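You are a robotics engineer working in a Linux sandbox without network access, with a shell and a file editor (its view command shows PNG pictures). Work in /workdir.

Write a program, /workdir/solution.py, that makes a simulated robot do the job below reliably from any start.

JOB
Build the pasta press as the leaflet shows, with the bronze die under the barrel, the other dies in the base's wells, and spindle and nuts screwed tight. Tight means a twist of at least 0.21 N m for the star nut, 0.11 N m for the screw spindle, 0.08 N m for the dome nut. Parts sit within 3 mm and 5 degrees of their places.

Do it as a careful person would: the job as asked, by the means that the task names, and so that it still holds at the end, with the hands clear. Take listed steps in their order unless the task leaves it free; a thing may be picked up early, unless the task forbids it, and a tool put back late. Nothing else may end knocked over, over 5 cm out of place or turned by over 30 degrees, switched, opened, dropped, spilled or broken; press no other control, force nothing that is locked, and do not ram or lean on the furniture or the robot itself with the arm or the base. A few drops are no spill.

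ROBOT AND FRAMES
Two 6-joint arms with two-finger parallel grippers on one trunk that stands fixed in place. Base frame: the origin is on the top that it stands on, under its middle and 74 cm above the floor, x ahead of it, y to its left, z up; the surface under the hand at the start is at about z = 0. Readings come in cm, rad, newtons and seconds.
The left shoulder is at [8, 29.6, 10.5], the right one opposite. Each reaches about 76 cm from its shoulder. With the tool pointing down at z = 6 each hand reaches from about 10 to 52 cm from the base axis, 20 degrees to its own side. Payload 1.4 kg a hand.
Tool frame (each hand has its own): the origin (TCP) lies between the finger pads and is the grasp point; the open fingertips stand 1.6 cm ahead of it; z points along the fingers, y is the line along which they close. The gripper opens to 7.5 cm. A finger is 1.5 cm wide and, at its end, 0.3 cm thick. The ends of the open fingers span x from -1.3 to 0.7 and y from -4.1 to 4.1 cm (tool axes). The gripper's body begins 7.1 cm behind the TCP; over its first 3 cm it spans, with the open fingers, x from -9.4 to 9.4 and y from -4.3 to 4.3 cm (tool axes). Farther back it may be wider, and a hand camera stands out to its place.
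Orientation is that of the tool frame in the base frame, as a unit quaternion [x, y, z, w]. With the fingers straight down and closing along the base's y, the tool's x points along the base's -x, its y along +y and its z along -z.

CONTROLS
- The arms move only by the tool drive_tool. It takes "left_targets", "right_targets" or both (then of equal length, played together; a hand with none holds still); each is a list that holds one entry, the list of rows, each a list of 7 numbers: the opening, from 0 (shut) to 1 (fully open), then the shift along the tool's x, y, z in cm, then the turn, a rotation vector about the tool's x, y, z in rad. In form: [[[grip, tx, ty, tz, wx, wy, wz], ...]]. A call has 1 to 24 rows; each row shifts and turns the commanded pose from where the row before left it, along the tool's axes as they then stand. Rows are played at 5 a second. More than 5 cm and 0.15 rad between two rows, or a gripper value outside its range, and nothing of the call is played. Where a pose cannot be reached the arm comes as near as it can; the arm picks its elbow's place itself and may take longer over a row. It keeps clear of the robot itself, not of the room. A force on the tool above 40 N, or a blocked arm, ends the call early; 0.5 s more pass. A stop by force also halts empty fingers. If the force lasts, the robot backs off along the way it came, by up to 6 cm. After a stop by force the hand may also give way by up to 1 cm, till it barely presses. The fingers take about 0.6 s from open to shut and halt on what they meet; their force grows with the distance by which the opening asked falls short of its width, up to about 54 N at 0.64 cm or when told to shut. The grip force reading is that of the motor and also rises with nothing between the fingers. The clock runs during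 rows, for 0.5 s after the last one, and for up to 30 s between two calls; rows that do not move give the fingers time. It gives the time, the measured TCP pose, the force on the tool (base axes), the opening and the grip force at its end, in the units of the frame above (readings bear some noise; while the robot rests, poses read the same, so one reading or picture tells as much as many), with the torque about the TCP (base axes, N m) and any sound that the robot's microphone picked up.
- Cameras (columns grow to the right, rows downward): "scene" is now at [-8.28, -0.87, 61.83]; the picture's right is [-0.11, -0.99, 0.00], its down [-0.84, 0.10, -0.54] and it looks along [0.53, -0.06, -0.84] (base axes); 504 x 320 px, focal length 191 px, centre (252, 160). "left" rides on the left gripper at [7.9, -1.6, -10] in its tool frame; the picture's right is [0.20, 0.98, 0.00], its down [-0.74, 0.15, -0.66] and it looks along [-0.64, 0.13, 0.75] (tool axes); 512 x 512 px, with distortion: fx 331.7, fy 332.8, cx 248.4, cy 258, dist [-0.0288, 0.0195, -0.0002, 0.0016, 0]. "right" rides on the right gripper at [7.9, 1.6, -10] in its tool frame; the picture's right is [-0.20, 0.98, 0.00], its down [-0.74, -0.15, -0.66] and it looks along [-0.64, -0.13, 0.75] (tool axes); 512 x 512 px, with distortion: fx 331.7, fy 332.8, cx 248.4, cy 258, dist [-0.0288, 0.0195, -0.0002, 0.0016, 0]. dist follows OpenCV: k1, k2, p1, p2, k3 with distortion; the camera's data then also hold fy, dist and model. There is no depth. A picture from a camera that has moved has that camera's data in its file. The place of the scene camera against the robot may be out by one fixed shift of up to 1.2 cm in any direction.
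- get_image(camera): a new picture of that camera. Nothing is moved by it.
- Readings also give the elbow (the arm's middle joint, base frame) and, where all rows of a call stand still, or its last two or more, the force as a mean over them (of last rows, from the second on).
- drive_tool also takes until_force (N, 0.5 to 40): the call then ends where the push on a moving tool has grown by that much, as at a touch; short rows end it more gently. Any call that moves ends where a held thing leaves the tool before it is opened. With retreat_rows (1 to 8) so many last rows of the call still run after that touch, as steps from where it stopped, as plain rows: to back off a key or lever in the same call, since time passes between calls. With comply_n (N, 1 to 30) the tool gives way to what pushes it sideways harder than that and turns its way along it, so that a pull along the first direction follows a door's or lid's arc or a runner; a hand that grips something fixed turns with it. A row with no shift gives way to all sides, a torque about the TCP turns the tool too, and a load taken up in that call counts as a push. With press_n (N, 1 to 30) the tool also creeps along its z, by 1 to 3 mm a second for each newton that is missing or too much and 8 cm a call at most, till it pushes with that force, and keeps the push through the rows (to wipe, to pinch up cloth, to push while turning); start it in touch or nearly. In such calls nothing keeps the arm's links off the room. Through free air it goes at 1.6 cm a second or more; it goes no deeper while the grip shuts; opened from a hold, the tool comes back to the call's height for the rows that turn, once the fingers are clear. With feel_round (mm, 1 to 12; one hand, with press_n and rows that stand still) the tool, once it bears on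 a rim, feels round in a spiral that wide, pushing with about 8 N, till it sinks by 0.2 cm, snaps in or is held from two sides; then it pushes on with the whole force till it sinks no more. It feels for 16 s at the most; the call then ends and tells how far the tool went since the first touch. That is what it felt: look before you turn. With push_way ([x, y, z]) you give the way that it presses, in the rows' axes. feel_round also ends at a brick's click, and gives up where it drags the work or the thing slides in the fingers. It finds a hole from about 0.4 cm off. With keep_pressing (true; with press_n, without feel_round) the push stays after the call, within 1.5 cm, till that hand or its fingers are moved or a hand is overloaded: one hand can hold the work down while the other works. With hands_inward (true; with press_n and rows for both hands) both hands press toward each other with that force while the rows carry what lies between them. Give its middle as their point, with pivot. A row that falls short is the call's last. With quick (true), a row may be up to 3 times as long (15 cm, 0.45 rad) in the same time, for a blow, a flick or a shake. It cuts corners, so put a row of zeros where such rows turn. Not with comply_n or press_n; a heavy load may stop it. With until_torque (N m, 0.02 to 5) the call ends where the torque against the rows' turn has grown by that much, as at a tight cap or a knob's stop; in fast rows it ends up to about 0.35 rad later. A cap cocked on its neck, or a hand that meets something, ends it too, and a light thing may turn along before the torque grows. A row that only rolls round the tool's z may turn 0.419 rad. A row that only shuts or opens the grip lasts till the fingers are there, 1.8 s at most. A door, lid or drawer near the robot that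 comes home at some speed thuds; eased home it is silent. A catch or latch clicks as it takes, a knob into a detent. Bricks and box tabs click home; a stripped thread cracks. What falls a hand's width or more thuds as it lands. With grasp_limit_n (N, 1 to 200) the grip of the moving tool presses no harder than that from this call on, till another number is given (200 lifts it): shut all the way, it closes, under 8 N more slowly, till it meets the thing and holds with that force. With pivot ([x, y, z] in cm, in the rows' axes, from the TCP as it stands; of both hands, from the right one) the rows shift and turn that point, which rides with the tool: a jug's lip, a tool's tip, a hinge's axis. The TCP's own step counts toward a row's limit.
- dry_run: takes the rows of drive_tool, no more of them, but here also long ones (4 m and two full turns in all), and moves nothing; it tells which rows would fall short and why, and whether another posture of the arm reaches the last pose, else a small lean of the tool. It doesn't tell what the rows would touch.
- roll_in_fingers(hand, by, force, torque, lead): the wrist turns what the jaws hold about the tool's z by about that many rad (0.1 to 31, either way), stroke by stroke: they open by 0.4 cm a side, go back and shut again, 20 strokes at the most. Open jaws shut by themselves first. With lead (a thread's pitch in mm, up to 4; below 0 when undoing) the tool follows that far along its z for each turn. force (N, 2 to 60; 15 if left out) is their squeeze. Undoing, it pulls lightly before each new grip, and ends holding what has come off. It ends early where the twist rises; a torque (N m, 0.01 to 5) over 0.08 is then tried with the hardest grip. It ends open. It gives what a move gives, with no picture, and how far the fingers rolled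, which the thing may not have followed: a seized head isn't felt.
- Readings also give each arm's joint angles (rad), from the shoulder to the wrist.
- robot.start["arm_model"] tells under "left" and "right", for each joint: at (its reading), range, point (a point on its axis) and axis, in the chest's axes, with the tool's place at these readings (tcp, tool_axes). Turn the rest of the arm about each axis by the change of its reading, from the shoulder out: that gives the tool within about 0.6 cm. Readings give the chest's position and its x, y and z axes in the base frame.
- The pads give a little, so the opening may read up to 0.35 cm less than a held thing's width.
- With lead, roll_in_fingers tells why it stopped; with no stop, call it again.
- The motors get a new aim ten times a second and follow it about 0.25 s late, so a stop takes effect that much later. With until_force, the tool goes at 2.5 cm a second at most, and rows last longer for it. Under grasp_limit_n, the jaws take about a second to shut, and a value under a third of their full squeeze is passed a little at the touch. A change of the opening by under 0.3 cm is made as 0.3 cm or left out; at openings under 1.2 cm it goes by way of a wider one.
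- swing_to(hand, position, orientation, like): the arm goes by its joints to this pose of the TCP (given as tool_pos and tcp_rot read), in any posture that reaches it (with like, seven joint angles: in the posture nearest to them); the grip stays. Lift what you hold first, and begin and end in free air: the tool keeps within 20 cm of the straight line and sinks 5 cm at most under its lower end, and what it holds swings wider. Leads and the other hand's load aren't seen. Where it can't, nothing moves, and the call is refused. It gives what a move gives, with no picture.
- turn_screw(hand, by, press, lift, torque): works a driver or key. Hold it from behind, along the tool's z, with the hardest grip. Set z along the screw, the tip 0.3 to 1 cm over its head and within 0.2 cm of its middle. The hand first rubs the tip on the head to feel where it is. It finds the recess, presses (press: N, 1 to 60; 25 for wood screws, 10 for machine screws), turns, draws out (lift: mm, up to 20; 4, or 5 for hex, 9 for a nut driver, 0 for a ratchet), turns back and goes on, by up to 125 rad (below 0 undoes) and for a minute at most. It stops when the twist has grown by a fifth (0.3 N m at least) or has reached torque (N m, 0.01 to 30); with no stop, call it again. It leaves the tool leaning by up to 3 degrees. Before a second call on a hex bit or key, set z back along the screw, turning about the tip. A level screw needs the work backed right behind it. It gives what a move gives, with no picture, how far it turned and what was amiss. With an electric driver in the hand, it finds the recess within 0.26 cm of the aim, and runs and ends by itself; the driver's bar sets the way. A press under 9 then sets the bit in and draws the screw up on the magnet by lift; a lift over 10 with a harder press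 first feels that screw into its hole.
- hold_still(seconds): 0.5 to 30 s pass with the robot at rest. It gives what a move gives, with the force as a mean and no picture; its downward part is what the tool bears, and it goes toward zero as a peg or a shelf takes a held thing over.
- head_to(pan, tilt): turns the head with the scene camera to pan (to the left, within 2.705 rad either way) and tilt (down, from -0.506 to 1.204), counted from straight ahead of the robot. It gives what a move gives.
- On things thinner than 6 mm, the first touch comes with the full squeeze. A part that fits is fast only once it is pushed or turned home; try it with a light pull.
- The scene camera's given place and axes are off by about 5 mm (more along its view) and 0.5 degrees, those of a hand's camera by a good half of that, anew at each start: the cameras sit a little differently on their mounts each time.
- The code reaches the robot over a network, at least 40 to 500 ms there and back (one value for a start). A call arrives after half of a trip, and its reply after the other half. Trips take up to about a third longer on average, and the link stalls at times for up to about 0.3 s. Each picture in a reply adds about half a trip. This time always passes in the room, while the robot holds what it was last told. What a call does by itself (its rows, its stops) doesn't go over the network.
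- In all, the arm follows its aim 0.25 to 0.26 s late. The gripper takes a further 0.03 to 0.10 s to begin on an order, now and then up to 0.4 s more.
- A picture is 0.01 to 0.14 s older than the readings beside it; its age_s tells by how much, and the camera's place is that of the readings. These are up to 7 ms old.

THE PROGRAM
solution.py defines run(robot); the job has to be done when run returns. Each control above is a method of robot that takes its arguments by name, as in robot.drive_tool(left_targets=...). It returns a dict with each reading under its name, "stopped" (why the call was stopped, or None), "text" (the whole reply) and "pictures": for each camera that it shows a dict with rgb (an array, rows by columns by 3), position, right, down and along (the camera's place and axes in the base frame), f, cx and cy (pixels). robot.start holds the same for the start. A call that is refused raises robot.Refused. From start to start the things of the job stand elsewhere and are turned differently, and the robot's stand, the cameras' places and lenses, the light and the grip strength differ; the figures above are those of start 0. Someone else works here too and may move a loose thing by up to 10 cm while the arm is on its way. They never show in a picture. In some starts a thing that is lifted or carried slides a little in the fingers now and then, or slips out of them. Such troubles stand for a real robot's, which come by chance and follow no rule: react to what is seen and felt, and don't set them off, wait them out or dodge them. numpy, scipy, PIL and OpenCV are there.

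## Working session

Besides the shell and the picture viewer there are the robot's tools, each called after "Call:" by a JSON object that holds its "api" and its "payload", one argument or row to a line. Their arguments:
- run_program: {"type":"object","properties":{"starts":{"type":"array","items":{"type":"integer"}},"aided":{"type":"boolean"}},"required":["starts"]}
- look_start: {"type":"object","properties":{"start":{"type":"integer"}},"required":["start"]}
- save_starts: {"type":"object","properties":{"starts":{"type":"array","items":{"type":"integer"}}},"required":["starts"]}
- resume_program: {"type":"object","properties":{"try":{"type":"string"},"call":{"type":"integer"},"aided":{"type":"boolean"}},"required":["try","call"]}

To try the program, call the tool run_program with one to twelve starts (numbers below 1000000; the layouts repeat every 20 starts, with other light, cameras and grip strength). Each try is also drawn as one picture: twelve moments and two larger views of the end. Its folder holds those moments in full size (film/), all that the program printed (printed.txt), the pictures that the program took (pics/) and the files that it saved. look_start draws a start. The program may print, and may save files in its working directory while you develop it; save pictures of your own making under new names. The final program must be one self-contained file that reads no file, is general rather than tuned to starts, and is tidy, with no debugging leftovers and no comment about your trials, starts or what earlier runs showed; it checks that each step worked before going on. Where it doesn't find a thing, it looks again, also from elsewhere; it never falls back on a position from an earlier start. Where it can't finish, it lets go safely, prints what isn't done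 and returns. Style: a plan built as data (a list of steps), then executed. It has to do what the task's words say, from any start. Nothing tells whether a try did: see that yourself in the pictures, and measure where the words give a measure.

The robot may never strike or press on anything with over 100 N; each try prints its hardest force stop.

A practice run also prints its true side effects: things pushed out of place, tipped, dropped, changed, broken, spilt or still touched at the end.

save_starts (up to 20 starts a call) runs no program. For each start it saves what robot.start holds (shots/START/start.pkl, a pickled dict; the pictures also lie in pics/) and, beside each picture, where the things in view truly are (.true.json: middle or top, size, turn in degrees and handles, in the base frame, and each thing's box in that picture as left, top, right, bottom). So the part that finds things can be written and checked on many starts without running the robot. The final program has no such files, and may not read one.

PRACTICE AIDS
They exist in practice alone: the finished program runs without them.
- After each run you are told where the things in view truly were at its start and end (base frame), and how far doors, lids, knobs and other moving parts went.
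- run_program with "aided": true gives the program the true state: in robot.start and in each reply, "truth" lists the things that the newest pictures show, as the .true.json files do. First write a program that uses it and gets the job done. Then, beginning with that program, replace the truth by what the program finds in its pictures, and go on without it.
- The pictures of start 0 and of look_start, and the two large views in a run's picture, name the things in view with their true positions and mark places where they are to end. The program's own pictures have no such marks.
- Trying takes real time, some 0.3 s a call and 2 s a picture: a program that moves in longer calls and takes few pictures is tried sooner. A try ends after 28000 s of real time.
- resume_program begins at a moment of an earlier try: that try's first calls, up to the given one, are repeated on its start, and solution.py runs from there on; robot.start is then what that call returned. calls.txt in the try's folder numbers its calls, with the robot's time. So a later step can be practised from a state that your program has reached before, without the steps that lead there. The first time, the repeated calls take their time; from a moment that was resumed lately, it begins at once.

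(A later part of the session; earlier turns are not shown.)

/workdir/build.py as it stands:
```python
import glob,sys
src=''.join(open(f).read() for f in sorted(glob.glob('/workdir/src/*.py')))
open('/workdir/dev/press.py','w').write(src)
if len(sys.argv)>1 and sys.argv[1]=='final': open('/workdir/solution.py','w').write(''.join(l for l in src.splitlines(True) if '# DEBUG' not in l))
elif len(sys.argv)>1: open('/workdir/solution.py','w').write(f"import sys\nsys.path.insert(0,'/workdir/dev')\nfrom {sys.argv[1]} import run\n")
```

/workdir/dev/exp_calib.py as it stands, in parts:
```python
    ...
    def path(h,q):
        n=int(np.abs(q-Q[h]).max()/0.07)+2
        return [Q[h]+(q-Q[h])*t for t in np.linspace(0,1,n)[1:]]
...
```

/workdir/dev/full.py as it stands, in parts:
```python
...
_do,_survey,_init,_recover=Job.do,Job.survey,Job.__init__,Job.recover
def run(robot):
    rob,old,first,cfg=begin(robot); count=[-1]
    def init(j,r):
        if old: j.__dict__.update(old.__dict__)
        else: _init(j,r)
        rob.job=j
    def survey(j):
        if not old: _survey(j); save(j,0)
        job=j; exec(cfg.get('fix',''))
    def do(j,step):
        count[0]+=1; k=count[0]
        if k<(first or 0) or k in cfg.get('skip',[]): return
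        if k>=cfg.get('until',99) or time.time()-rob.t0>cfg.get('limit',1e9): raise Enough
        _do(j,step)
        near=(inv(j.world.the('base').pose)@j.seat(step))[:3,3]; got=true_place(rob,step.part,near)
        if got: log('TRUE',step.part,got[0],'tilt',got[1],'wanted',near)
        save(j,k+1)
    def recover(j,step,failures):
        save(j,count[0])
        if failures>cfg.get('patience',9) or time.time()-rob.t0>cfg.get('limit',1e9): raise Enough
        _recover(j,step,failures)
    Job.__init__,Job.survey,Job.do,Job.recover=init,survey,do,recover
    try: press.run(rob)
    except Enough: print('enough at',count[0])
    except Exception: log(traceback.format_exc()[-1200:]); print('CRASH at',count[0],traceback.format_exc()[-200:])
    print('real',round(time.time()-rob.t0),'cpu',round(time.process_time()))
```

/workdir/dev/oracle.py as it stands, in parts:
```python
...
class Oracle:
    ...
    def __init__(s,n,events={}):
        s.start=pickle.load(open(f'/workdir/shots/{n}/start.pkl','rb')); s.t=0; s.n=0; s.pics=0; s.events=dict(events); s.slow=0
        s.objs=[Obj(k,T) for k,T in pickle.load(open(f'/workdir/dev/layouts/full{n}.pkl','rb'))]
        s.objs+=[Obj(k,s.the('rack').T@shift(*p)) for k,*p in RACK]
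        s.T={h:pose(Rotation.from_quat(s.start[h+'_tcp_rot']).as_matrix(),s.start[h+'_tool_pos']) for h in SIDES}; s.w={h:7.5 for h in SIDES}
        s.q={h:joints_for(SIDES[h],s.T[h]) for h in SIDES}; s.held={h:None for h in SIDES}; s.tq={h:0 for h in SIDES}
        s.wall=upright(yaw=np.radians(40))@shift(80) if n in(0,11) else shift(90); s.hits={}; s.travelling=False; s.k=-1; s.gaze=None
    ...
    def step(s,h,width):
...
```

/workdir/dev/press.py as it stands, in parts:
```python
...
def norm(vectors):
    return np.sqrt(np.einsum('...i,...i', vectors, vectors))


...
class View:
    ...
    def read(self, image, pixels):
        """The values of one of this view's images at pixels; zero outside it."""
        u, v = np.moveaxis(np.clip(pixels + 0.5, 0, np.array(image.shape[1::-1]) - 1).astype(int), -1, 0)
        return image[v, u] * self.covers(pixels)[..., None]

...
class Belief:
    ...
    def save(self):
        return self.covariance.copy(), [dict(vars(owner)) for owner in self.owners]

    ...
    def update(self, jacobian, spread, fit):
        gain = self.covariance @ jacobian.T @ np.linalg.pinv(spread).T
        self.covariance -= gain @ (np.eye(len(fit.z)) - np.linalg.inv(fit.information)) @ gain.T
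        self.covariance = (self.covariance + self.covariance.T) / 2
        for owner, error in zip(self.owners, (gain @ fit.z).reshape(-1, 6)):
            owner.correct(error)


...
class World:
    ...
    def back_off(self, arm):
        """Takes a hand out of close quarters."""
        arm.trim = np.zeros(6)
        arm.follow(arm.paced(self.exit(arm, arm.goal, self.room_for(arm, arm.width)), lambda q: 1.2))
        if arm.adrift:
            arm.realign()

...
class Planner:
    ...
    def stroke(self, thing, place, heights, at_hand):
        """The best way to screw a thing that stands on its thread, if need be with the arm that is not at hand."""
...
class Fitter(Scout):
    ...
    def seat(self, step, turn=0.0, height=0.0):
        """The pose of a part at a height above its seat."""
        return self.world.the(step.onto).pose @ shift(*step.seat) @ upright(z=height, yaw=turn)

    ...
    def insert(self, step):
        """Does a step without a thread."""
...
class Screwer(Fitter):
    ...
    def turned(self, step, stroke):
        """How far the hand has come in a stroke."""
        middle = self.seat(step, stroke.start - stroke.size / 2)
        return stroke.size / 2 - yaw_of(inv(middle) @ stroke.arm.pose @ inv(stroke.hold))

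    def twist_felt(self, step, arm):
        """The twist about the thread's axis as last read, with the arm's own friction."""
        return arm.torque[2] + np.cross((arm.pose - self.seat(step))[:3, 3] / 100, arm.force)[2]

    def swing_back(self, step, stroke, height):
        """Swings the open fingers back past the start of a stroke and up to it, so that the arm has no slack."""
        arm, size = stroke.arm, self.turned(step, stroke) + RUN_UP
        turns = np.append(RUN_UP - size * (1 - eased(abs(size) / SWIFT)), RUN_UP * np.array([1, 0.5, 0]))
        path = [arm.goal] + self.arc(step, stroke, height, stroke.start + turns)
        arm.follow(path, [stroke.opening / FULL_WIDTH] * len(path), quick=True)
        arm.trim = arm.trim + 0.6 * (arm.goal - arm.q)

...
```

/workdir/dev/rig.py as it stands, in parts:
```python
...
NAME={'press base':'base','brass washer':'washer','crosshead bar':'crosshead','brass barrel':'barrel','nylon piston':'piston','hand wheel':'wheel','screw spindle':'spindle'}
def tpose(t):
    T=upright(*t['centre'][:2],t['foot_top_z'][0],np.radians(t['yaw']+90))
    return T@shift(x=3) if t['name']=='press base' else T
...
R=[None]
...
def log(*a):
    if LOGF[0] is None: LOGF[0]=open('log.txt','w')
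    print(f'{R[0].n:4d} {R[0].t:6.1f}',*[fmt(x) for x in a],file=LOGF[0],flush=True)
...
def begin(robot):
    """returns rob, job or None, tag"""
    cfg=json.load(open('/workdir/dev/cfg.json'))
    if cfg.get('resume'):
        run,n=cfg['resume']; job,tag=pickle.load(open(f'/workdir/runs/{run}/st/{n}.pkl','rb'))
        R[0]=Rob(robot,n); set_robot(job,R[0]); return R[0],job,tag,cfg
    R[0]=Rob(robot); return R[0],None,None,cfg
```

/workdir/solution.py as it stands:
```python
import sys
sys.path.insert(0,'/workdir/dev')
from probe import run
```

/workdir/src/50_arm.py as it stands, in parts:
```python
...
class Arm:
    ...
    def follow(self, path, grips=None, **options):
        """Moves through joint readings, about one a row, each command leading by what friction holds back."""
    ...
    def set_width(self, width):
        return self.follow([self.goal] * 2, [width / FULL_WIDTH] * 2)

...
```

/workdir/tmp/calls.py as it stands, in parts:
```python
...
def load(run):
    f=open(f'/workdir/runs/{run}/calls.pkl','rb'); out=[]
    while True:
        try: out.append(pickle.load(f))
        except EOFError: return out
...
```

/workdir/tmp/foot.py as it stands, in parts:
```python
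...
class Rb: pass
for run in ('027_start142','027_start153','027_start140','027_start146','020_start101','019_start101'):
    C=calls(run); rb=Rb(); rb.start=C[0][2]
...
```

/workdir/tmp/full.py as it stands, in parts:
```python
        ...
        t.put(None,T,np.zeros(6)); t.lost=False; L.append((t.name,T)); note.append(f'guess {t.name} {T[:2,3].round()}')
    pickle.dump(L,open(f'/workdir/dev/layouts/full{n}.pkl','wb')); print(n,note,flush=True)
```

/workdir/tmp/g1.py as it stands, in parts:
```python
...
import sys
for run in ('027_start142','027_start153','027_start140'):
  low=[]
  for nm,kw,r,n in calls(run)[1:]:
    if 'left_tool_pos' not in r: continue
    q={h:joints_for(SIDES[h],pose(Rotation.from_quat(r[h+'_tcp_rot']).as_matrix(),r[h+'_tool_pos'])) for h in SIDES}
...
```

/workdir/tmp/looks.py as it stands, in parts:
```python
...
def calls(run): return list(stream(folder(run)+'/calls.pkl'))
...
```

```bash
cd /workdir; cat src/30_vision.py src/40_belief.py
```

```text
# ---------------------------------------------------------------- fitting edges to pictures

LINEAR = ((np.arange(256) / 255) ** 2.2).astype(np.float32)


def camera_pose(picture):
    axes = np.column_stack([picture['right'], picture['down'], picture['along']])
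    return pose(Rotation.from_matrix(axes).as_matrix(), picture['position'])


class View:
    """A picture, and the frame of the camera that took it."""

    def __init__(self, picture, camera):
        self.camera, self.pose = camera, camera.pose
        self.rgb = np.asarray(picture['rgb'], np.uint8)
        self.light = cv2.GaussianBlur(LINEAR[self.rgb], (0, 0), 0.7)
        self.focal = np.array([picture['f'], picture.get('fy', picture['f'])])
        self.centre = np.array([picture['cx'], picture['cy']]) - 0.5
        self.distortion = np.array(picture.get('dist', np.zeros(5)))
        self._map_edges()

    def _map_edges(self):
        """Thin edges as doubled-angle vectors, blurred to three widths."""
        smooth = cv2.GaussianBlur(self.rgb.astype(np.float32), (0, 0), 1.0)
        gx, gy = cv2.Sobel(smooth, -1, 1, 0, scale=1 / 8), cv2.Sobel(smooth, -1, 0, 1, scale=1 / 8)
        a, b = (gx * gx - gy * gy).sum(2), 2 * (gx * gy).sum(2)
        size, angle = np.sqrt(np.hypot(a, b)), np.arctan2(b, a)
        v, u = np.indices(size.shape, np.float32)
        du, dv = np.cos(angle / 2), np.sin(angle / 2)
        ridge = np.all([size >= cv2.remap(size, u + s * du, v + s * dv, cv2.INTER_LINEAR) for s in BOTH], 0)
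        self.grain = 2.0 * float(np.median(size)) + 1.5
        weight = ridge * size ** 2 / (size ** 2 + self.grain ** 2)
        vectors = np.dstack([weight * np.cos(angle), weight * np.sin(angle)]).astype(np.float32)
        self.maps = {blur: cv2.GaussianBlur(vectors, (0, 0), blur) * (2.5 * blur) for blur in (1, 2, 4)}

    @property
    def eye(self):
        return self.pose[:3, 3]

    def project(self, points):
        local = apply(inv(self.pose), points)
        depth = np.maximum(local[..., 2], 0.5)
        x, y = np.clip(local[..., 0] / depth, -3, 3), np.clip(local[..., 1] / depth, -3, 3)
        k1, k2, p1, p2, _ = self.distortion
        r2 = x * x + y * y
        grow = 1 + k1 * r2 + k2 * r2 * r2
        bent = np.stack([x * grow + 2 * p1 * x * y + p2 * (r2 + 2 * x * x),
                         y * grow + 2 * p2 * x * y + p1 * (r2 + 2 * y * y)], -1)
        return np.where(local[..., 2:] > 0.5, bent * self.focal + self.centre, -999)

    def covers(self, pixels):
        return ((pixels > 3) & (pixels < np.array(self.rgb.shape[1::-1]) - 4)).all(-1)

    def read(self, image, pixels):
        """The values of one of this view's images at pixels; zero outside it."""
        u, v = np.moveaxis(np.clip(pixels + 0.5, 0, np.array(image.shape[1::-1]) - 1).astype(int), -1, 0)
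        return image[v, u] * self.covers(pixels)[..., None]

    def tints(self, points):
        """The square root of the light at those of the points that lie in the picture."""
        pixels = self.project(points)
        return np.sqrt(self.read(self.light, pixels[self.covers(pixels)]) + 1e-4)

    def flow(self, points, pivot):
        """How the points' pixels move (n x 2 x 6) under a small shift and turn about pivot."""
        local = apply(inv(self.pose), points)
        J = np.zeros((len(points), 2, 3))
        J[:, 0, 0], J[:, 1, 1] = self.focal[:, None] / local[:, 2]
        J[:, :, 2] = -local[:, :2] * self.focal / local[:, 2:] ** 2
        J = J @ self.pose[:3, :3].T
        return np.concatenate([J, -J @ skew(points - pivot)], 2)

    def crossings(self, pixels, normals, reach):
        """Offsets and weights of the edges that cross each normal.

        Edges are placed in linear light, where the lens's blur does not shift them.
        """
        offsets = np.arange(-reach - 0.5, reach + 0.75, 0.5)
        along = normals[:, None, ::-1] * [-1, 1]
        profile = 0
        for side in (-1.5, 0, 1.5):
            at = (pixels[:, None] + offsets[:, None] * normals[:, None] + side * along).astype(np.float32)
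            profile = profile + cv2.remap(self.light, at, None, cv2.INTER_CUBIC, borderMode=cv2.BORDER_REPLICATE) / 3
        change = norm(profile[:, 2:] - profile[:, :-2])
        a, b, c = change[:, :-2], change[:, 1:-1], change[:, 2:]
        peak = (b > a) & (b >= c)
        contrast = 116 * b / (profile[:, 2:-2].mean(2).clip(0) + 0.01) ** 0.55
        weight = peak * contrast ** 2 / (contrast ** 2 + self.grain ** 2)
        weight *= 0.35 + 0.65 * contrast / (contrast.max(1, keepdims=True) + 1e-6)
        return offsets[2:-2] + 0.25 * peak * (a - c) / np.minimum(a - 2 * b + c, -1e-9), weight


def outline(shape, eye, step):
    """Points and tangents, about step apart, on those edges of a shape that an eye sees."""
    found = []  # points, tangents, and the ways in which the points must border on air

    def circle(s, radius, z, outward, up):
        n = ring(int(np.clip(2 * np.pi * radius / step, 10, 72)))
        found.append((n * radius + [s.x, s.y, z], np.cross([0, 0, 1], n), n * outward + [0, 0, up]))

    def line(p, q, air):
        way = np.subtract(q, p)
        count = int(np.clip(norm(way) / step, 1, 50))
        found.append((p + (np.arange(count)[:, None] + 0.5) / count * way,
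                      np.tile(way / norm(way), (count, 1)), np.tile(air, (count, 1))))

    for s in shape:
        if s.form == 'line':
            line(s[1:4], s[4:7], [0, 0, 0])
        elif s.form == 'box':
            for k in BOTH:
                for z, up in ((s.z0, 1), (s.z1, -1)):
                    line([s.x - s.a, s.y + k * s.b, z], [s.x + s.a, s.y + k * s.b, z], [0, k, up])
                    line([s.x + k * s.a, s.y - s.b, z], [s.x + k * s.a, s.y + s.b, z], [k, 0, up])
                for m in BOTH:
                    line([s.x + k * s.a, s.y + m * s.b, s.z0], [s.x + k * s.a, s.y + m * s.b, s.z1], [k, m, 0])
        elif s.form == 'tube':
            for z, up in ((s.z0, 1), (s.z1, -1)):
                circle(s, s.a, z, 1, up)
                if s.b:
                    circle(s, s.b, z, -1, up)
            x, y = eye[:2] - [s.x, s.y]
            for k in BOTH:
                n = rz(np.arctan2(y, x) + k * np.arccos(min(1, s.a / np.hypot(x, y))))[:, 0]
                line(n * s.a + [s.x, s.y, s.z0], n * s.a + [s.x, s.y, s.z1], n)
        elif s.form == 'mark':
            circle(s, s.a, s.z1, 0, 1)
        elif s.form == 'torus':
            n = ring(int(np.clip(2 * np.pi * s.a / step, 16, 60)))
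            core, along = n * (s.a + s.b) / 2 + [s.x, s.y, (s.z0 + s.z1) / 2], np.cross([0, 0, 1], n)
            side = np.cross(along, eye - core)
            side /= norm(side)[:, None]
            found.extend((core + k * side * (s.a - s.b) / 2, along, k * side) for k in BOTH)
        elif s.form == 'dome':
            middle = np.array([s.x, s.y, s.z1 - s.a])
            u = np.cross(eye - middle, [0, 0, 1])
            v = np.cross(u, eye - middle)
            u, v = u / norm(u), v / norm(v)
            angle = np.linspace(0.3, np.pi - 0.3, 16)[:, None]
            n = np.cos(angle) * u + np.sin(angle) * v
            found.append((middle + s.a * n, np.cos(angle) * v - np.sin(angle) * u, n))
    points, tangents, air = (np.concatenate(column) for column in zip(*found))
    keep = np.ones(len(points), bool)
    for s in shape:
        if s.form in ('box', 'tube'):
            keep &= (distance(s, points + 0.04 * air) >= 0) & ~hides(s, points, eye)
    return points[keep], tangents[keep]


Fit = namedtuple('Fit', 'z information share count')
NO_FIT = Fit(None, None, 0.0, 0)


def pooled(fits):
    """The share and the number of the edge points in several fits."""
    count = sum(fit.count for fit in fits)
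    return sum(fit.share * fit.count for fit in fits) / max(count, 1), count


class Match:
    """The fit of a shape to a view. The shape may move from pose T by spread @ z about pivot,
    with z a priori standard normal; hidden(points) tells what other things cover."""

    def __init__(self, view, shape, T, spread, pivot, hidden):
        self.view, self.shape, self.T, self.spread, self.pivot, self.hidden = view, shape, T, spread, pivot, hidden

    def edges(self, z):
        """Points, pixels and pixel normals of the visible edges."""
        view, T = self.view, nudge(self.T, self.spread @ z, self.pivot)
        range_ = norm(view.eye - self.pivot)
        points, tangents = outline(self.shape, apply(inv(T), view.eye), 4 * range_ / view.focal[0])
        points = apply(T, points)
        pixels = view.project(points)
        along = view.project(points + 0.01 * tangents @ T[:3, :3].T) - pixels
        keep = view.covers(pixels) & (norm(along) > 0.002 * view.focal[0] / range_)
        if keep.any():
            keep[keep] = ~self.hidden(points[keep])
        return points[keep], pixels[keep], along[keep, ::-1] * [-1, 1] / norm(along[keep])[:, None]

    def search(self):
        """A few good values of z, by random trials that narrow down."""
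        size = self.spread.shape[1]
        points, pixels, normals = self.edges(np.zeros(size))
        if len(points) < 8:
            return []
        random = np.random.default_rng(1)
        some = random.permutation(len(points))[:160]
        flow = self.view.flow(points[some], self.pivot) @ self.spread
        values, axes = np.linalg.eigh(np.einsum('nik,nil->kl', flow, flow) / len(some))
        widths = np.sqrt(np.maximum(values, 1e-9))
        if widths.max() < 1.3:
            return [np.zeros(size)]
        pixels, flow = pixels[some].astype(np.float32), flow.reshape(-1, size).astype(np.float32)
        nx, ny = normals[some].T.astype(np.float32)
        doubled = np.column_stack([nx * nx - ny * ny, 2 * nx * ny])
        trials = 1.3 * random.standard_normal((int(np.clip(12 * np.prod(np.maximum(widths / 4, 1)), 200, 9000)), size))
        trials[0] = 0
        for blur, keep, jitter in ((4, 30, 4), (4, 24, 3), (2, 16, 2), (2, 12, 1.5), (1, 8, 1), (1, 6, 0.6), (1, 3, 0)):
            at = pixels + (trials.astype(np.float32) @ flow.T).reshape(len(trials), -1, 2)
            agreement = (cv2.remap(self.view.maps[blur], at, None, cv2.INTER_LINEAR) * doubled).sum(2)
            order = np.argsort(0.004 * (trials ** 2).sum(1) - np.minimum(agreement, 0.8).mean(1))
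            moves, best = trials @ axes * widths, []
            while len(order) and len(best) < keep:
                best.append(order[0])
                order = order[norm(moves[order] - moves[order[0]]) > 1.5 * blur + 1]
            trials = trials[best]
            if jitter:
                steps = random.standard_normal((len(best), 24, size)) * np.minimum(jitter / widths, 0.6) @ axes.T
                steps[:, 0] = 0
                trials = (trials[:, None] + steps).reshape(-1, size)
        return list(trials)

    def refine(self, z, rounds=((1.6, 1.2, 1.0), (1.0, 0.8, 0.7), (0.7, 0.7, 0.7))):
        """The fit to a fraction of a pixel, with the share of the edge points that met an edge."""
        for widths in rounds:
            points, pixels, normals = self.edges(z)
            if len(points) < 8:
                return NO_FIT
            flow = self.view.flow(points, self.pivot + self.spread[:3] @ z)
            J = np.einsum('ni,nij->nj', normals, flow) @ self.spread
            offsets, weights = self.view.crossings(pixels, normals, 4)
            step = np.zeros(len(z))
            for width in widths:
                votes = weights * np.exp(-0.5 * ((offsets - (J @ step)[:, None]) / width) ** 2)
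                total = votes.sum(1)
                trust = total / (total + 0.15) / 1.2 ** 2
                information = (J.T * trust) @ J + np.eye(len(z))
                step = np.linalg.solve(information, J.T @ (trust * (votes * offsets).sum(1) / (total + 1e-9)) - z)
            z = z + step
        return Fit(z, information, float(np.minimum(total / 0.6, 1).mean()), len(points))

    def best(self):
        def merit(fit):
            return fit.share * fit.count / (fit.count + 10) - 0.004 * fit.z @ fit.z if fit.count else -1
        fits = [self.refine(z, ((1.6, 1.2, 1.0, 0.8),)) for z in self.search()]
        fit = max(fits, key=merit, default=NO_FIT)
        return self.refine(fit.z, ((1.0, 0.8, 0.7), (0.7, 0.7, 0.7))) if fit.count else NO_FIT


CELL = 2.0  # the table is searched in squares of this size


def table_round(view, cells, reach):
    """Those cells that have bare table round them, and its tint there."""
    tints = view.tints(cells)
    ratio = tints / tints[np.argsort(tints[:, 2])[len(tints) // 2:]].mean(0)
    bare = (ratio.min(1) > 0.5) & (np.ptp(ratio, axis=1) < 0.15)
    weights = np.exp(-cdist(cells, cells, 'sqeuclidean') / reach ** 2)
    keep = weights @ bare > 0.25 * weights.sum(1)
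    weights = weights[keep] * bare
    return cells[keep], weights @ tints / weights.sum(1)[:, None]


def sightings(view, kind, shape, cells, step):
    """Where colour and edges speak for a thing on these cells, the best first: each pose, and a cost for its colour."""
    cells, table = table_round(view, cells, min(kind.radius, 10) + 3)
    offsets = np.arange((step - CELL) / 2, CELL / 2, step)
    spots = (cells @ [1, 1j, 0] + (offsets[:, None] + 1j * offsets).reshape(-1, 1)).ravel()
    if not len(spots):
        return
    table, away = np.tile(table, (len(offsets) ** 2, 1)), spots - view.eye @ [1, 1j, 0]
    eye = np.array([-np.median(np.abs(away)), 0, view.eye[2]])
    blur = min(view.maps, key=lambda blur: abs(blur - 0.8 * step * view.focal[0] / norm(eye)))

    def pixels(points, which):
        level = spots[which, None] + (away / np.abs(away))[which, None] * (points @ [1, 1j, 0])
        return view.project(np.dstack(np.broadcast_arrays(level.real, level.imag, points[:, 2])))

    found = []
    half_turn = 1.1 if kind.lines else np.pi / max(kind.fold, 1)  # the leaflet faces its reader
    for yaw in np.arange(-half_turn, half_turn, 1.2 * step / kind.radius) if kind.fold else [0.0]:
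        turn = rz(yaw)
        tint = np.sqrt(np.median(view.read(view.light, pixels(kind.core @ turn.T, slice(None))), 1)) / table
        cost = 3 * np.maximum(norm(tint - TINTS[kind.colour]) - 0.1, 0) ** 2
        which = np.flatnonzero(cost < 0.3)
        points, tangents = outline(shape, eye @ turn, kind.radius / 20)
        some = np.linspace(0, len(points) - 1, min(len(points), 90)).astype(int)
        at = pixels(points[some] @ turn.T, which)
        along = (pixels((points + 0.01 * tangents)[some] @ turn.T, which) - at) @ [1, 1j] + 1e-9
        agreement = -(view.read(view.maps[blur], at) @ [1, -1j] * (along / np.abs(along)) ** 2).real
        found.append(np.column_stack([np.minimum(agreement, 0.8).mean(1) - cost[which], cost[which],
                                      spots[which].real, spots[which].imag, yaw + np.angle(away[which]), tint[which]]))
    found = np.concatenate(found)
    while len(found):
        score, cost, x, y, yaw, *tint = found[np.argmax(found[:, 0])]
        log('        sight', kind.colour, score, cost, x, y, yaw, np.array(tint))  # DEBUG
        yield upright(x, y, 0, yaw), cost
        found = found[(norm(found[:, 2:4] - [x, y]) > 2 + step) | (np.cos(kind.fold * (found[:, 4] - yaw)) < 0) & (kind.fold == 1)]


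# ---------------------------------------------------------------- what the robot believes

class Belief:
    """The joint covariance of all errors. Each owner holds six of them and takes their corrections."""

    def __init__(self):
        self.covariance, self.owners = np.zeros((0, 0)), []

    def admit(self, owner):
        self.owners.append(owner)
        self.covariance = np.pad(self.covariance, (0, 6))
        return slice(len(self.covariance) - 6, len(self.covariance))

    def save(self):
        return self.covariance.copy(), [dict(vars(owner)) for owner in self.owners]

    def restore(self, saved):
        self.covariance = saved[0].copy()
        for owner, state in zip(self.owners, saved[1]):
            vars(owner).update(state)

    def loosen(self, slot, spread, keep=1.0):
        """Scales a slot's errors by keep and adds new ones, given as six deviations or a 6 x 6 factor."""
        spread = np.diag(spread) if np.ndim(spread) == 1 else spread
        self.covariance[slot] *= keep
        self.covariance[:, slot] *= keep
        self.covariance[slot, slot] += spread @ spread.T

    def spread(self, jacobian, noise=0.0):
        """A 6 x k factor of the covariance of a move."""
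        scale = np.array([1, 1, 1, 10, 10, 10])
        values, axes = np.linalg.eigh((jacobian @ self.covariance @ jacobian.T + noise) * scale * scale[:, None])
        real = values > 1e-8
        return axes[:, real] * np.sqrt(values[real]) / scale[:, None]

    def update(self, jacobian, spread, fit):
        gain = self.covariance @ jacobian.T @ np.linalg.pinv(spread).T
        self.covariance -= gain @ (np.eye(len(fit.z)) - np.linalg.inv(fit.information)) @ gain.T
        self.covariance = (self.covariance + self.covariance.T) / 2
        for owner, error in zip(self.owners, (gain @ fit.z).reshape(-1, 6)):
            owner.correct(error)


class Frame:
    """An uncertain pose, relative to a parent (a frame or an arm) or to the table."""

    def __init__(self, belief, parent, relative, spread):
        self.belief, self.slot = belief, belief.admit(self)
        self.put(parent, relative, spread)

    def put(self, parent, relative, spread):
        self.parent, self.relative = parent, relative
        self.belief.loosen(self.slot, spread, keep=0.0)

    def loosen(self, spread):
        self.belief.loosen(self.slot, spread)

    @property
    def pose(self):
        return self.relative if self.parent is None else self.parent.pose @ self.relative

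    def jacobian(self, point):
        """How a point that rides with this frame moves with all errors."""
        J = np.zeros((6, len(self.belief.covariance))) if self.parent is None else self.parent.jacobian(point)
        J[:, self.slot] += lever(self.pose, point)
        return J

    def correct(self, error):
        self.relative = self.relative @ pose(Rotation.from_rotvec(error[3:]).as_matrix(), error[:3])


class Offsets:
    """Uncertain errors of an arm's six joint readings."""

    def __init__(self, belief, spread):
        self.values, self.slot = np.zeros(6), belief.admit(self)
        belief.loosen(self.slot, spread)

    def correct(self, error):
        self.values = self.values + error


class Thing(Frame):
    def __init__(self, belief, name):
        self.name, self.lost, self.mounted = name, True, False
        self.home = None    # the parent that it was taken from, and its pose there
        self.thread = None  # how far it still has to be screwed down, once its thread has taken
        super().__init__(belief, None, np.eye(4), np.zeros(6))

    @property
    def kind(self):
        return KINDS[self.name]

    @property
    def middle(self):
        return apply(self.pose, [0, 0, self.kind.height / 2])

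    @property
    def root(self):
        """The thing at the bottom of the pile that this one is in."""
        return self.parent.root if isinstance(self.parent, Thing) else self


def standing(kind, place, turn=0.1, height=0.02):
    """The spread of a thing that stands upright."""
    return np.diag([place, place, height, 0, 0, turn if kind.fold else 0])
```

```bash
cd /workdir; python3 - <<'E'
s=open('dev/full.py').read()
s=s.replace("rob,old,first,cfg=begin(robot); count=[-1]\n","""rob,old,first,cfg=begin(robot); count=[-1]
    if 'layouts' in cfg:
        key=lambda st:np.array(st['left_tool_pos']+st['right_tool_pos'])
        keys=json.load(open('/workdir/dev/keys.json')); n=int(np.argmin(norm(np.array(keys)-key(robot.start)))); print('layout',n); cfg.update(cfg['layouts'].get(str(n),{}))
""")
s=s.replace("        save(j,k+1)\n","""        save(j,k+1)
        if k==cfg.get('crack'): crack(j,step)
""")
s=s.replace("def run(robot):","""def crack(job,step):
    thing=job.world.the(step.part); stroke=job.planner.stroke(thing,job.seat(step),(0,step.short),None); arm=stroke.arm
    busy=job.arc(step,stroke,0,stroke.start-np.linspace(0,stroke.size,6)); job.go(arm,busy[0],busy,stroke.opening)
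    job.swing_back(step,stroke,0); arm.follow([arm.goal],[0.0])
    for turn in np.arange(0.04,min(stroke.size,1.1),0.04):
        arm.follow(job.arc(step,stroke,0,[stroke.start-turn]*2)); log('   crack',np.degrees(turn),np.degrees(job.turned(step,stroke)),job.twist_felt(step,arm),arm.width,[t['yaw'] for t in R[0].truth if t['name']=='dome nut'])
    arm.set_width(stroke.opening); job.world.back_off(arm)
def run(robot):""",1)
open('dev/full.py','w').write(s)
import pickle,json,numpy as np
K=[]
for n in range(20):
    st=pickle.load(open(f'shots/{n}/start.pkl','rb')); K.append(list(st['left_tool_pos'])+list(st['right_tool_pos']))
json.dump(K,open('dev/keys.json','w')); K=np.array(K); d=np.linalg.norm(K[:,None]-K,axis=2)+np.eye(20)*99; print(d.min(1).round(1))
import sys; sys.path.insert(0,'tmp')
from looks import calls
for r in ('027_start140','027_start142','027_start146','027_start153'):
    st=calls(r)[0][2]; d=np.linalg.norm(K-np.array(st['left_tool_pos']+st['right_tool_pos']),axis=1); print(r,d.argmin(),np.sort(d)[:2],type(st['left_tool_pos']))
E
```

```text
[1.5 0.1 0.1 1.  0.1 0.1 0.1 0.4 1.  9.1 1.7 1.5 0.1 0.1 0.4 0.1 0.1 0.3
 0.1 0.1]
027_start140 0 [0.06 1.56] <class 'list'>
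027_start142 2 [0.02 0.08] <class 'list'>
027_start146 6 [0.05 0.11] <class 'list'>
027_start153 13 [0.04 0.04] <class 'list'>
```

```bash
cd /workdir; python3 - <<'E'
s=open('dev/full.py').read()
a=s.index("        key=lambda st"); b=s.index("print('layout',n)")
s=s[:a]+"""        far=lambda n:sum(min([norm(T[:2,3]-tpose(t)[:2,3]) for name,T in pickle.load(open(f'/workdir/dev/layouts/full{n}.pkl','rb')) if name==NAME.get(t['name'],t['name'])],default=0) for t in robot.start['truth'])
        n=min(range(20),key=far); """+s[b:]
open('dev/full.py','w').write(s)
import json
short=[0,1,5,6,7,11,12,13,14]
json.dump({'limit':3400,'patience':3,'layouts':{'17':{'skip':short,'crack':17},'9':{'skip':short},'3':{'until':14},'6':{'skip':[0,1,5,6,7],'until':15}}},open('dev/cfg.json','w'))
import sys; sys.path.insert(0,'tmp')
from looks import *
for r in ('027_start140','027_start142','027_start146','027_start153'):
    st=calls(r)[0][2]
    far=lambda n:sum(min([norm(T[:2,3]-tpose(t)[:2,3]) for name,T in pickle.load(open(f'/workdir/dev/layouts/full{n}.pkl','rb')) if name==NAME.get(t['name'],t['name'])],default=0) for t in st['truth'])
    print(r,min(range(20),key=far))
E
python3 build.py full; cat solution.py
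```

```text
027_start140 0
027_start142 2
027_start146 6
027_start153 13
import sys
sys.path.insert(0,'/workdir/dev')
from full import run
```

```bash
cd /workdir; cp dev/press.py tmp/press_029.py; cat > tmp/ev.sh <<'E'
cd /workdir
nice -n 19 python3 dev/oracle.py "[1,4,12]" "{0:('drop',12),2:('drop',14),4:('drop',25),6:('drop',25),8:('drop',3),10:('drop',25),11:('drop',20),13:('drop',20),16:('drop',25),17:('drop',10)}"
nice -n 19 python3 dev/oracle.py "[5,7,14]" "{0:('move',None),2:('move',None),4:('move',None),5:('move','base'),7:('move',None),9:('move','base'),10:('move',None),13:('move',None),15:('move','base'),17:('move',None)}"
nice -n 19 python3 dev/oracle.py "[0,2,8,10,11,13,15,16,18,19]"
E
nohup bash tmp/ev.sh > tmp/ev.txt 2>&1 &
```

```text
(no output)
```

Call:
{"api": "run_program", "payload": {
  "starts": [157,149,143,166],
  "aided": true
}}

```text
start 157: the program ran to its end; ended at 354 s after 126 calls; force stops 0; side effects: none; picture: runs/029_start157/film.png
truly, at the start (base frame, cm): press base middle [29.2, 8.9, 10.8], turned -80.0 degrees; short pillar middle [45.0, 36.8, 3.6], turned -89.0 degrees; long pillar middle [44.9, 42.3, 5.6], turned -89.0 degrees; brass washer middle [38.7, 42.2, 1.8], turned -89.0 degrees; short pillar middle [45.3, 25.8, 3.6], turned -89.0 degrees; long pillar middle [45.1, 31.3, 5.6], turned -89.0 degrees; brass washer middle [38.8, 36.7, 1.8], turned -89.0 degrees; die plate middle [17.0, -12.1, 0.7], turned -90.0 degrees; crosshead bar middle [27.7, 30.4, 1.1], turned -124.0 degrees; bronze die middle [33.4, -5.8, 0.7], turned -83.0 degrees; white die middle [26.3, -11.1, 0.7], turned -79.0 degrees; brass barrel middle [35.7, -22.3, 3.1], turned -90.0 degrees; nylon piston middle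 [24.0, -24.7, 2.5], turned -69.0 degrees; hand wheel middle [32.2, -35.0, 1.2], turned -80.0 degrees; star nut middle [18.3, 29.4, 1.0], turned -74.0 degrees; star nut middle [14.9, 45.1, 1.0], turned -105.0 degrees
truly, at the end (base frame, cm): press base middle [29.2, 8.9, 10.8], turned -80.0 degrees; short pillar middle [33.2, 3.3, 4.6], turned -89.0 degrees; long pillar middle [44.9, 42.3, 5.6], turned -89.0 degrees; long pillar middle [45.1, 31.3, 5.6], turned -89.0 degrees; die plate middle [17.0, -12.1, 0.7], turned -90.0 degrees; bronze die middle [33.4, -5.8, 0.7], turned -83.0 degrees; white die middle [26.3, -11.1, 0.7], turned -79.0 degrees; brass barrel middle [35.7, -22.3, 3.1], turned -90.0 degrees; nylon piston middle [24.0, -24.7, 2.5], turned -69.0 degrees; hand wheel middle [32.2, -35.0, 1.2], turned -80.0 degrees; star nut middle [18.3, 29.4, 1.0], turned -74.0 degrees; star nut middle [14.9, 45.1, 1.0], turned -105.0 degrees; dome nut middle [13.5, -27.0, 1.0], turned -105.0 degrees; leaflet middle [57.7, -10.8, 13.3], turned -96.0 degrees
layout 17
die plate: the left arm fell short
die plate: the left arm fell short
die plate: the left arm fell short
die plate: the left arm fell short
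enough at 4
real 801 cpu 83

start 149: the program ran to its end; ended at 195 s after 52 calls; force stops 0; side effects: none; picture: runs/029_start149/film.png
truly, at the start (base frame, cm): press base middle [23.9, 14.0, 10.8], turned -100.0 degrees; short pillar middle [36.3, 39.0, 3.6], turned -95.0 degrees; long pillar middle [36.8, 44.5, 5.6], turned -95.0 degrees; brass washer middle [30.6, 45.0, 1.8], turned -95.0 degrees; short pillar middle [35.4, 28.0, 3.6], turned -95.0 degrees; long pillar middle [35.9, 33.5, 5.6], turned -95.0 degrees; brass washer middle [30.1, 39.5, 1.8], turned -95.0 degrees; die plate middle [12.9, -5.9, 0.7], turned -88.0 degrees; crosshead bar middle [19.0, 36.2, 1.1], turned -98.0 degrees; bronze die middle [31.1, -0.1, 0.7], turned -91.0 degrees; white die middle [23.4, -9.0, 0.7], turned -74.0 degrees; brass barrel middle [33.0, -17.4, 3.1], turned -72.0 degrees; nylon piston middle [15.9, -17.8, 2.5], turned -92.0 degrees; hand wheel middle [30.3, -30.8, 1.2], turned -99.0 degrees; star nut middle [14.1, 48.4, 1.0], turned -104.0 degrees; star nut middle [7.1, 44.9, 1.0], turned -115.0 degrees
truly, at the end (base frame, cm): press base middle [23.9, 14.0, 10.8], turned -100.0 degrees; long pillar middle [36.8, 44.5, 5.6], turned -95.0 degrees; brass washer middle [30.6, 45.0, 1.8], turned -95.0 degrees; short pillar middle [35.4, 28.0, 3.6], turned -95.0 degrees; long pillar middle [35.9, 33.5, 5.6], turned -95.0 degrees; die plate middle [12.9, -5.9, 0.7], turned -88.0 degrees; crosshead bar middle [19.0, 36.2, 1.1], turned -98.0 degrees; bronze die middle [31.1, -0.1, 0.7], turned -91.0 degrees; white die middle [23.4, -9.0, 0.7], turned -74.0 degrees; steel die middle [29.3, 56.0, 0.7], turned -104.0 degrees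; brass barrel middle [33.0, -17.4, 3.1], turned -72.0 degrees; nylon piston middle [15.9, -17.8, 2.5], turned -92.0 degrees; hand wheel middle [30.3, -30.8, 1.2], turned -99.0 degrees; star nut middle [7.1, 44.9, 1.0], turned -115.0 degrees; dome nut middle [16.6, -30.9, 1.0], turned -98.0 degrees; parts board middle [32.8, 36.5, 1.9], turned -95.0 degrees
layout 9
Stopped, as the right arm fell short. Not done: white die, steel die, short pillar, short pillar, die plate, bronze die, barrel, piston, long pillar, long pillar, crosshead, washer, washer, star nut, star nut, spindle, wheel, dome nut
The hands are not clear, as the right arm fell short.
real 381 cpu 58

start 143: the program ran to its end; ended at 1214 s after 568 calls; force stops 0; side effects: none; picture: runs/029_start143/film.png
truly, at the start (base frame, cm): press base middle [27.6, 7.8, 10.8], turned -89.0 degrees; short pillar middle [43.6, 37.2, 3.6], turned -78.0 degrees; long pillar middle [42.5, 42.6, 5.6], turned -78.0 degrees; brass washer middle [36.4, 41.3, 1.8], turned -78.0 degrees; short pillar middle [45.8, 26.4, 3.6], turned -78.0 degrees; long pillar middle [44.7, 31.8, 5.6], turned -78.0 degrees; brass washer middle [37.5, 35.9, 1.8], turned -78.0 degrees; die plate middle [24.4, -11.8, 0.7], turned -94.0 degrees; crosshead bar middle [28.8, 31.4, 1.1], turned -92.0 degrees; bronze die middle [43.5, 4.7, 0.7], turned -78.0 degrees; white die middle [37.0, -6.7, 0.7], turned -98.0 degrees; steel die middle [34.5, 51.4, 0.7], turned -59.0 degrees; brass barrel middle [36.0, -21.7, 3.1], turned -96.0 degrees; nylon piston middle [15.3, -26.6, 2.5], turned -76.0 degrees; hand wheel middle [34.0, -35.3, 1.2], turned -80.0 degrees; star nut middle [25.3, 49.1, 1.0], turned -118.0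 degrees
truly, at the end (base frame, cm): press base middle [27.6, 7.8, 10.8], turned -89.0 degrees; short pillar middle [30.5, 14.0, 4.6], turned -108.0 degrees; long pillar middle [30.7, 1.6, 13.5], turned -131.0 degrees; brass washer middle [30.6, 1.7, 20.0], turned -140.0 degrees; short pillar middle [30.6, 1.6, 4.6], turned -169.0 degrees; long pillar middle [30.5, 14.0, 13.5], turned -69.0 degrees; brass washer middle [30.5, 14.1, 20.0], turned -118.0 degrees; die plate middle [30.6, 7.8, 8.0], turned -89.0 degrees; crosshead bar middle [30.6, 7.8, 19.3], turned -89.0 degrees; white die middle [23.1, 11.3, 2.5], turned -81.0 degrees; steel die middle [23.2, 4.2, 2.5], turned -148.0 degrees; brass barrel middle [30.6, 7.9, 11.8], turned -30.0 degrees; nylon piston middle [30.5, 7.9, 12.1], turned 32.0 degrees; hand wheel middle [34.0, -35.3, 1.2], turned -80.0 degrees; star nut middle [30.7, 1.7, 21.2], turned 178.0 degrees; screw spindle middle [38.9, 27.8, 6.8], turned -76.0 degrees
layout 3
long pillar: the left arm stopped in row 14 (left hand): the force on the tool changed by as much as was asked; the commanded pose now lies on the row's line, as far along as the tool got
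enough at 14
real 4407 cpu 142

start 166: the program ran to its end; ended at 946 s after 461 calls; force stops 0; side effects: none; picture: runs/029_start166/film.png
truly, at the start (base frame, cm): press base middle [33.9, 10.4, 10.8], turned -82.0 degrees; short pillar middle [46.3, 36.8, 3.6], turned -88.0 degrees; long pillar middle [46.1, 42.3, 5.6], turned -88.0 degrees; brass washer middle [39.9, 42.1, 1.8], turned -88.0 degrees; short pillar middle [46.7, 25.8, 3.6], turned -88.0 degrees; long pillar middle [46.5, 31.3, 5.6], turned -88.0 degrees; brass washer middle [40.1, 36.6, 1.8], turned -88.0 degrees; die plate middle [15.2, -11.2, 0.7], turned -98.0 degrees; crosshead bar middle [26.8, 31.1, 1.1], turned -76.0 degrees; bronze die middle [39.9, -4.6, 0.7], turned -94.0 degrees; white die middle [40.2, -12.6, 0.7], turned -51.0 degrees; brass barrel middle [35.6, -22.6, 3.1], turned -95.0 degrees; nylon piston middle [25.4, -16.3, 2.5], turned -60.0 degrees; hand wheel middle [37.8, -34.1, 1.2], turned -114.0 degrees; star nut middle [11.2, 42.1, 1.0], turned -67.0 degrees; star nut middle [26.1, 53.9, 1.0], turned -58.0 degrees
truly, at the end (base frame, cm): press base middle [33.9, 10.4, 10.8], turned -82.0 degrees; short pillar middle [37.7, 4.6, 4.6], turned -112.0 degrees; long pillar middle [37.7, 4.6, 13.4], turned -154.0 degrees; brass washer middle [37.7, 4.6, 20.0], turned -143.0 degrees; short pillar middle [36.1, 16.8, 4.6], turned 179.0 degrees; long pillar middle [36.1, 16.9, 13.5], turned -62.0 degrees; brass washer middle [36.0, 16.9, 20.0], turned -129.0 degrees; die plate middle [36.9, 10.8, 8.0], turned -82.0 degrees; crosshead bar middle [36.8, 10.8, 19.2], turned 97.0 degrees; bronze die middle [39.9, -4.6, 0.7], turned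 -94.0 degrees; white die middle [40.2, -12.6, 0.7], turned -51.0 degrees; brass barrel middle [35.6, -22.6, 3.1], turned -95.0 degrees; nylon piston middle [25.4, -16.3, 2.5], turned -60.0 degrees; hand wheel middle [37.8, -34.1, 1.2], turned -114.0 degrees; star nut middle [11.2, 42.1, 1.0], turned -67.0 degrees; star nut middle [37.7, 4.6, 21.2], turned -150.0 degrees
layout 6
crosshead: the crosshead is not where it should be
star nut: the star nut does not go in
enough at 14
real 3747 cpu 115
```

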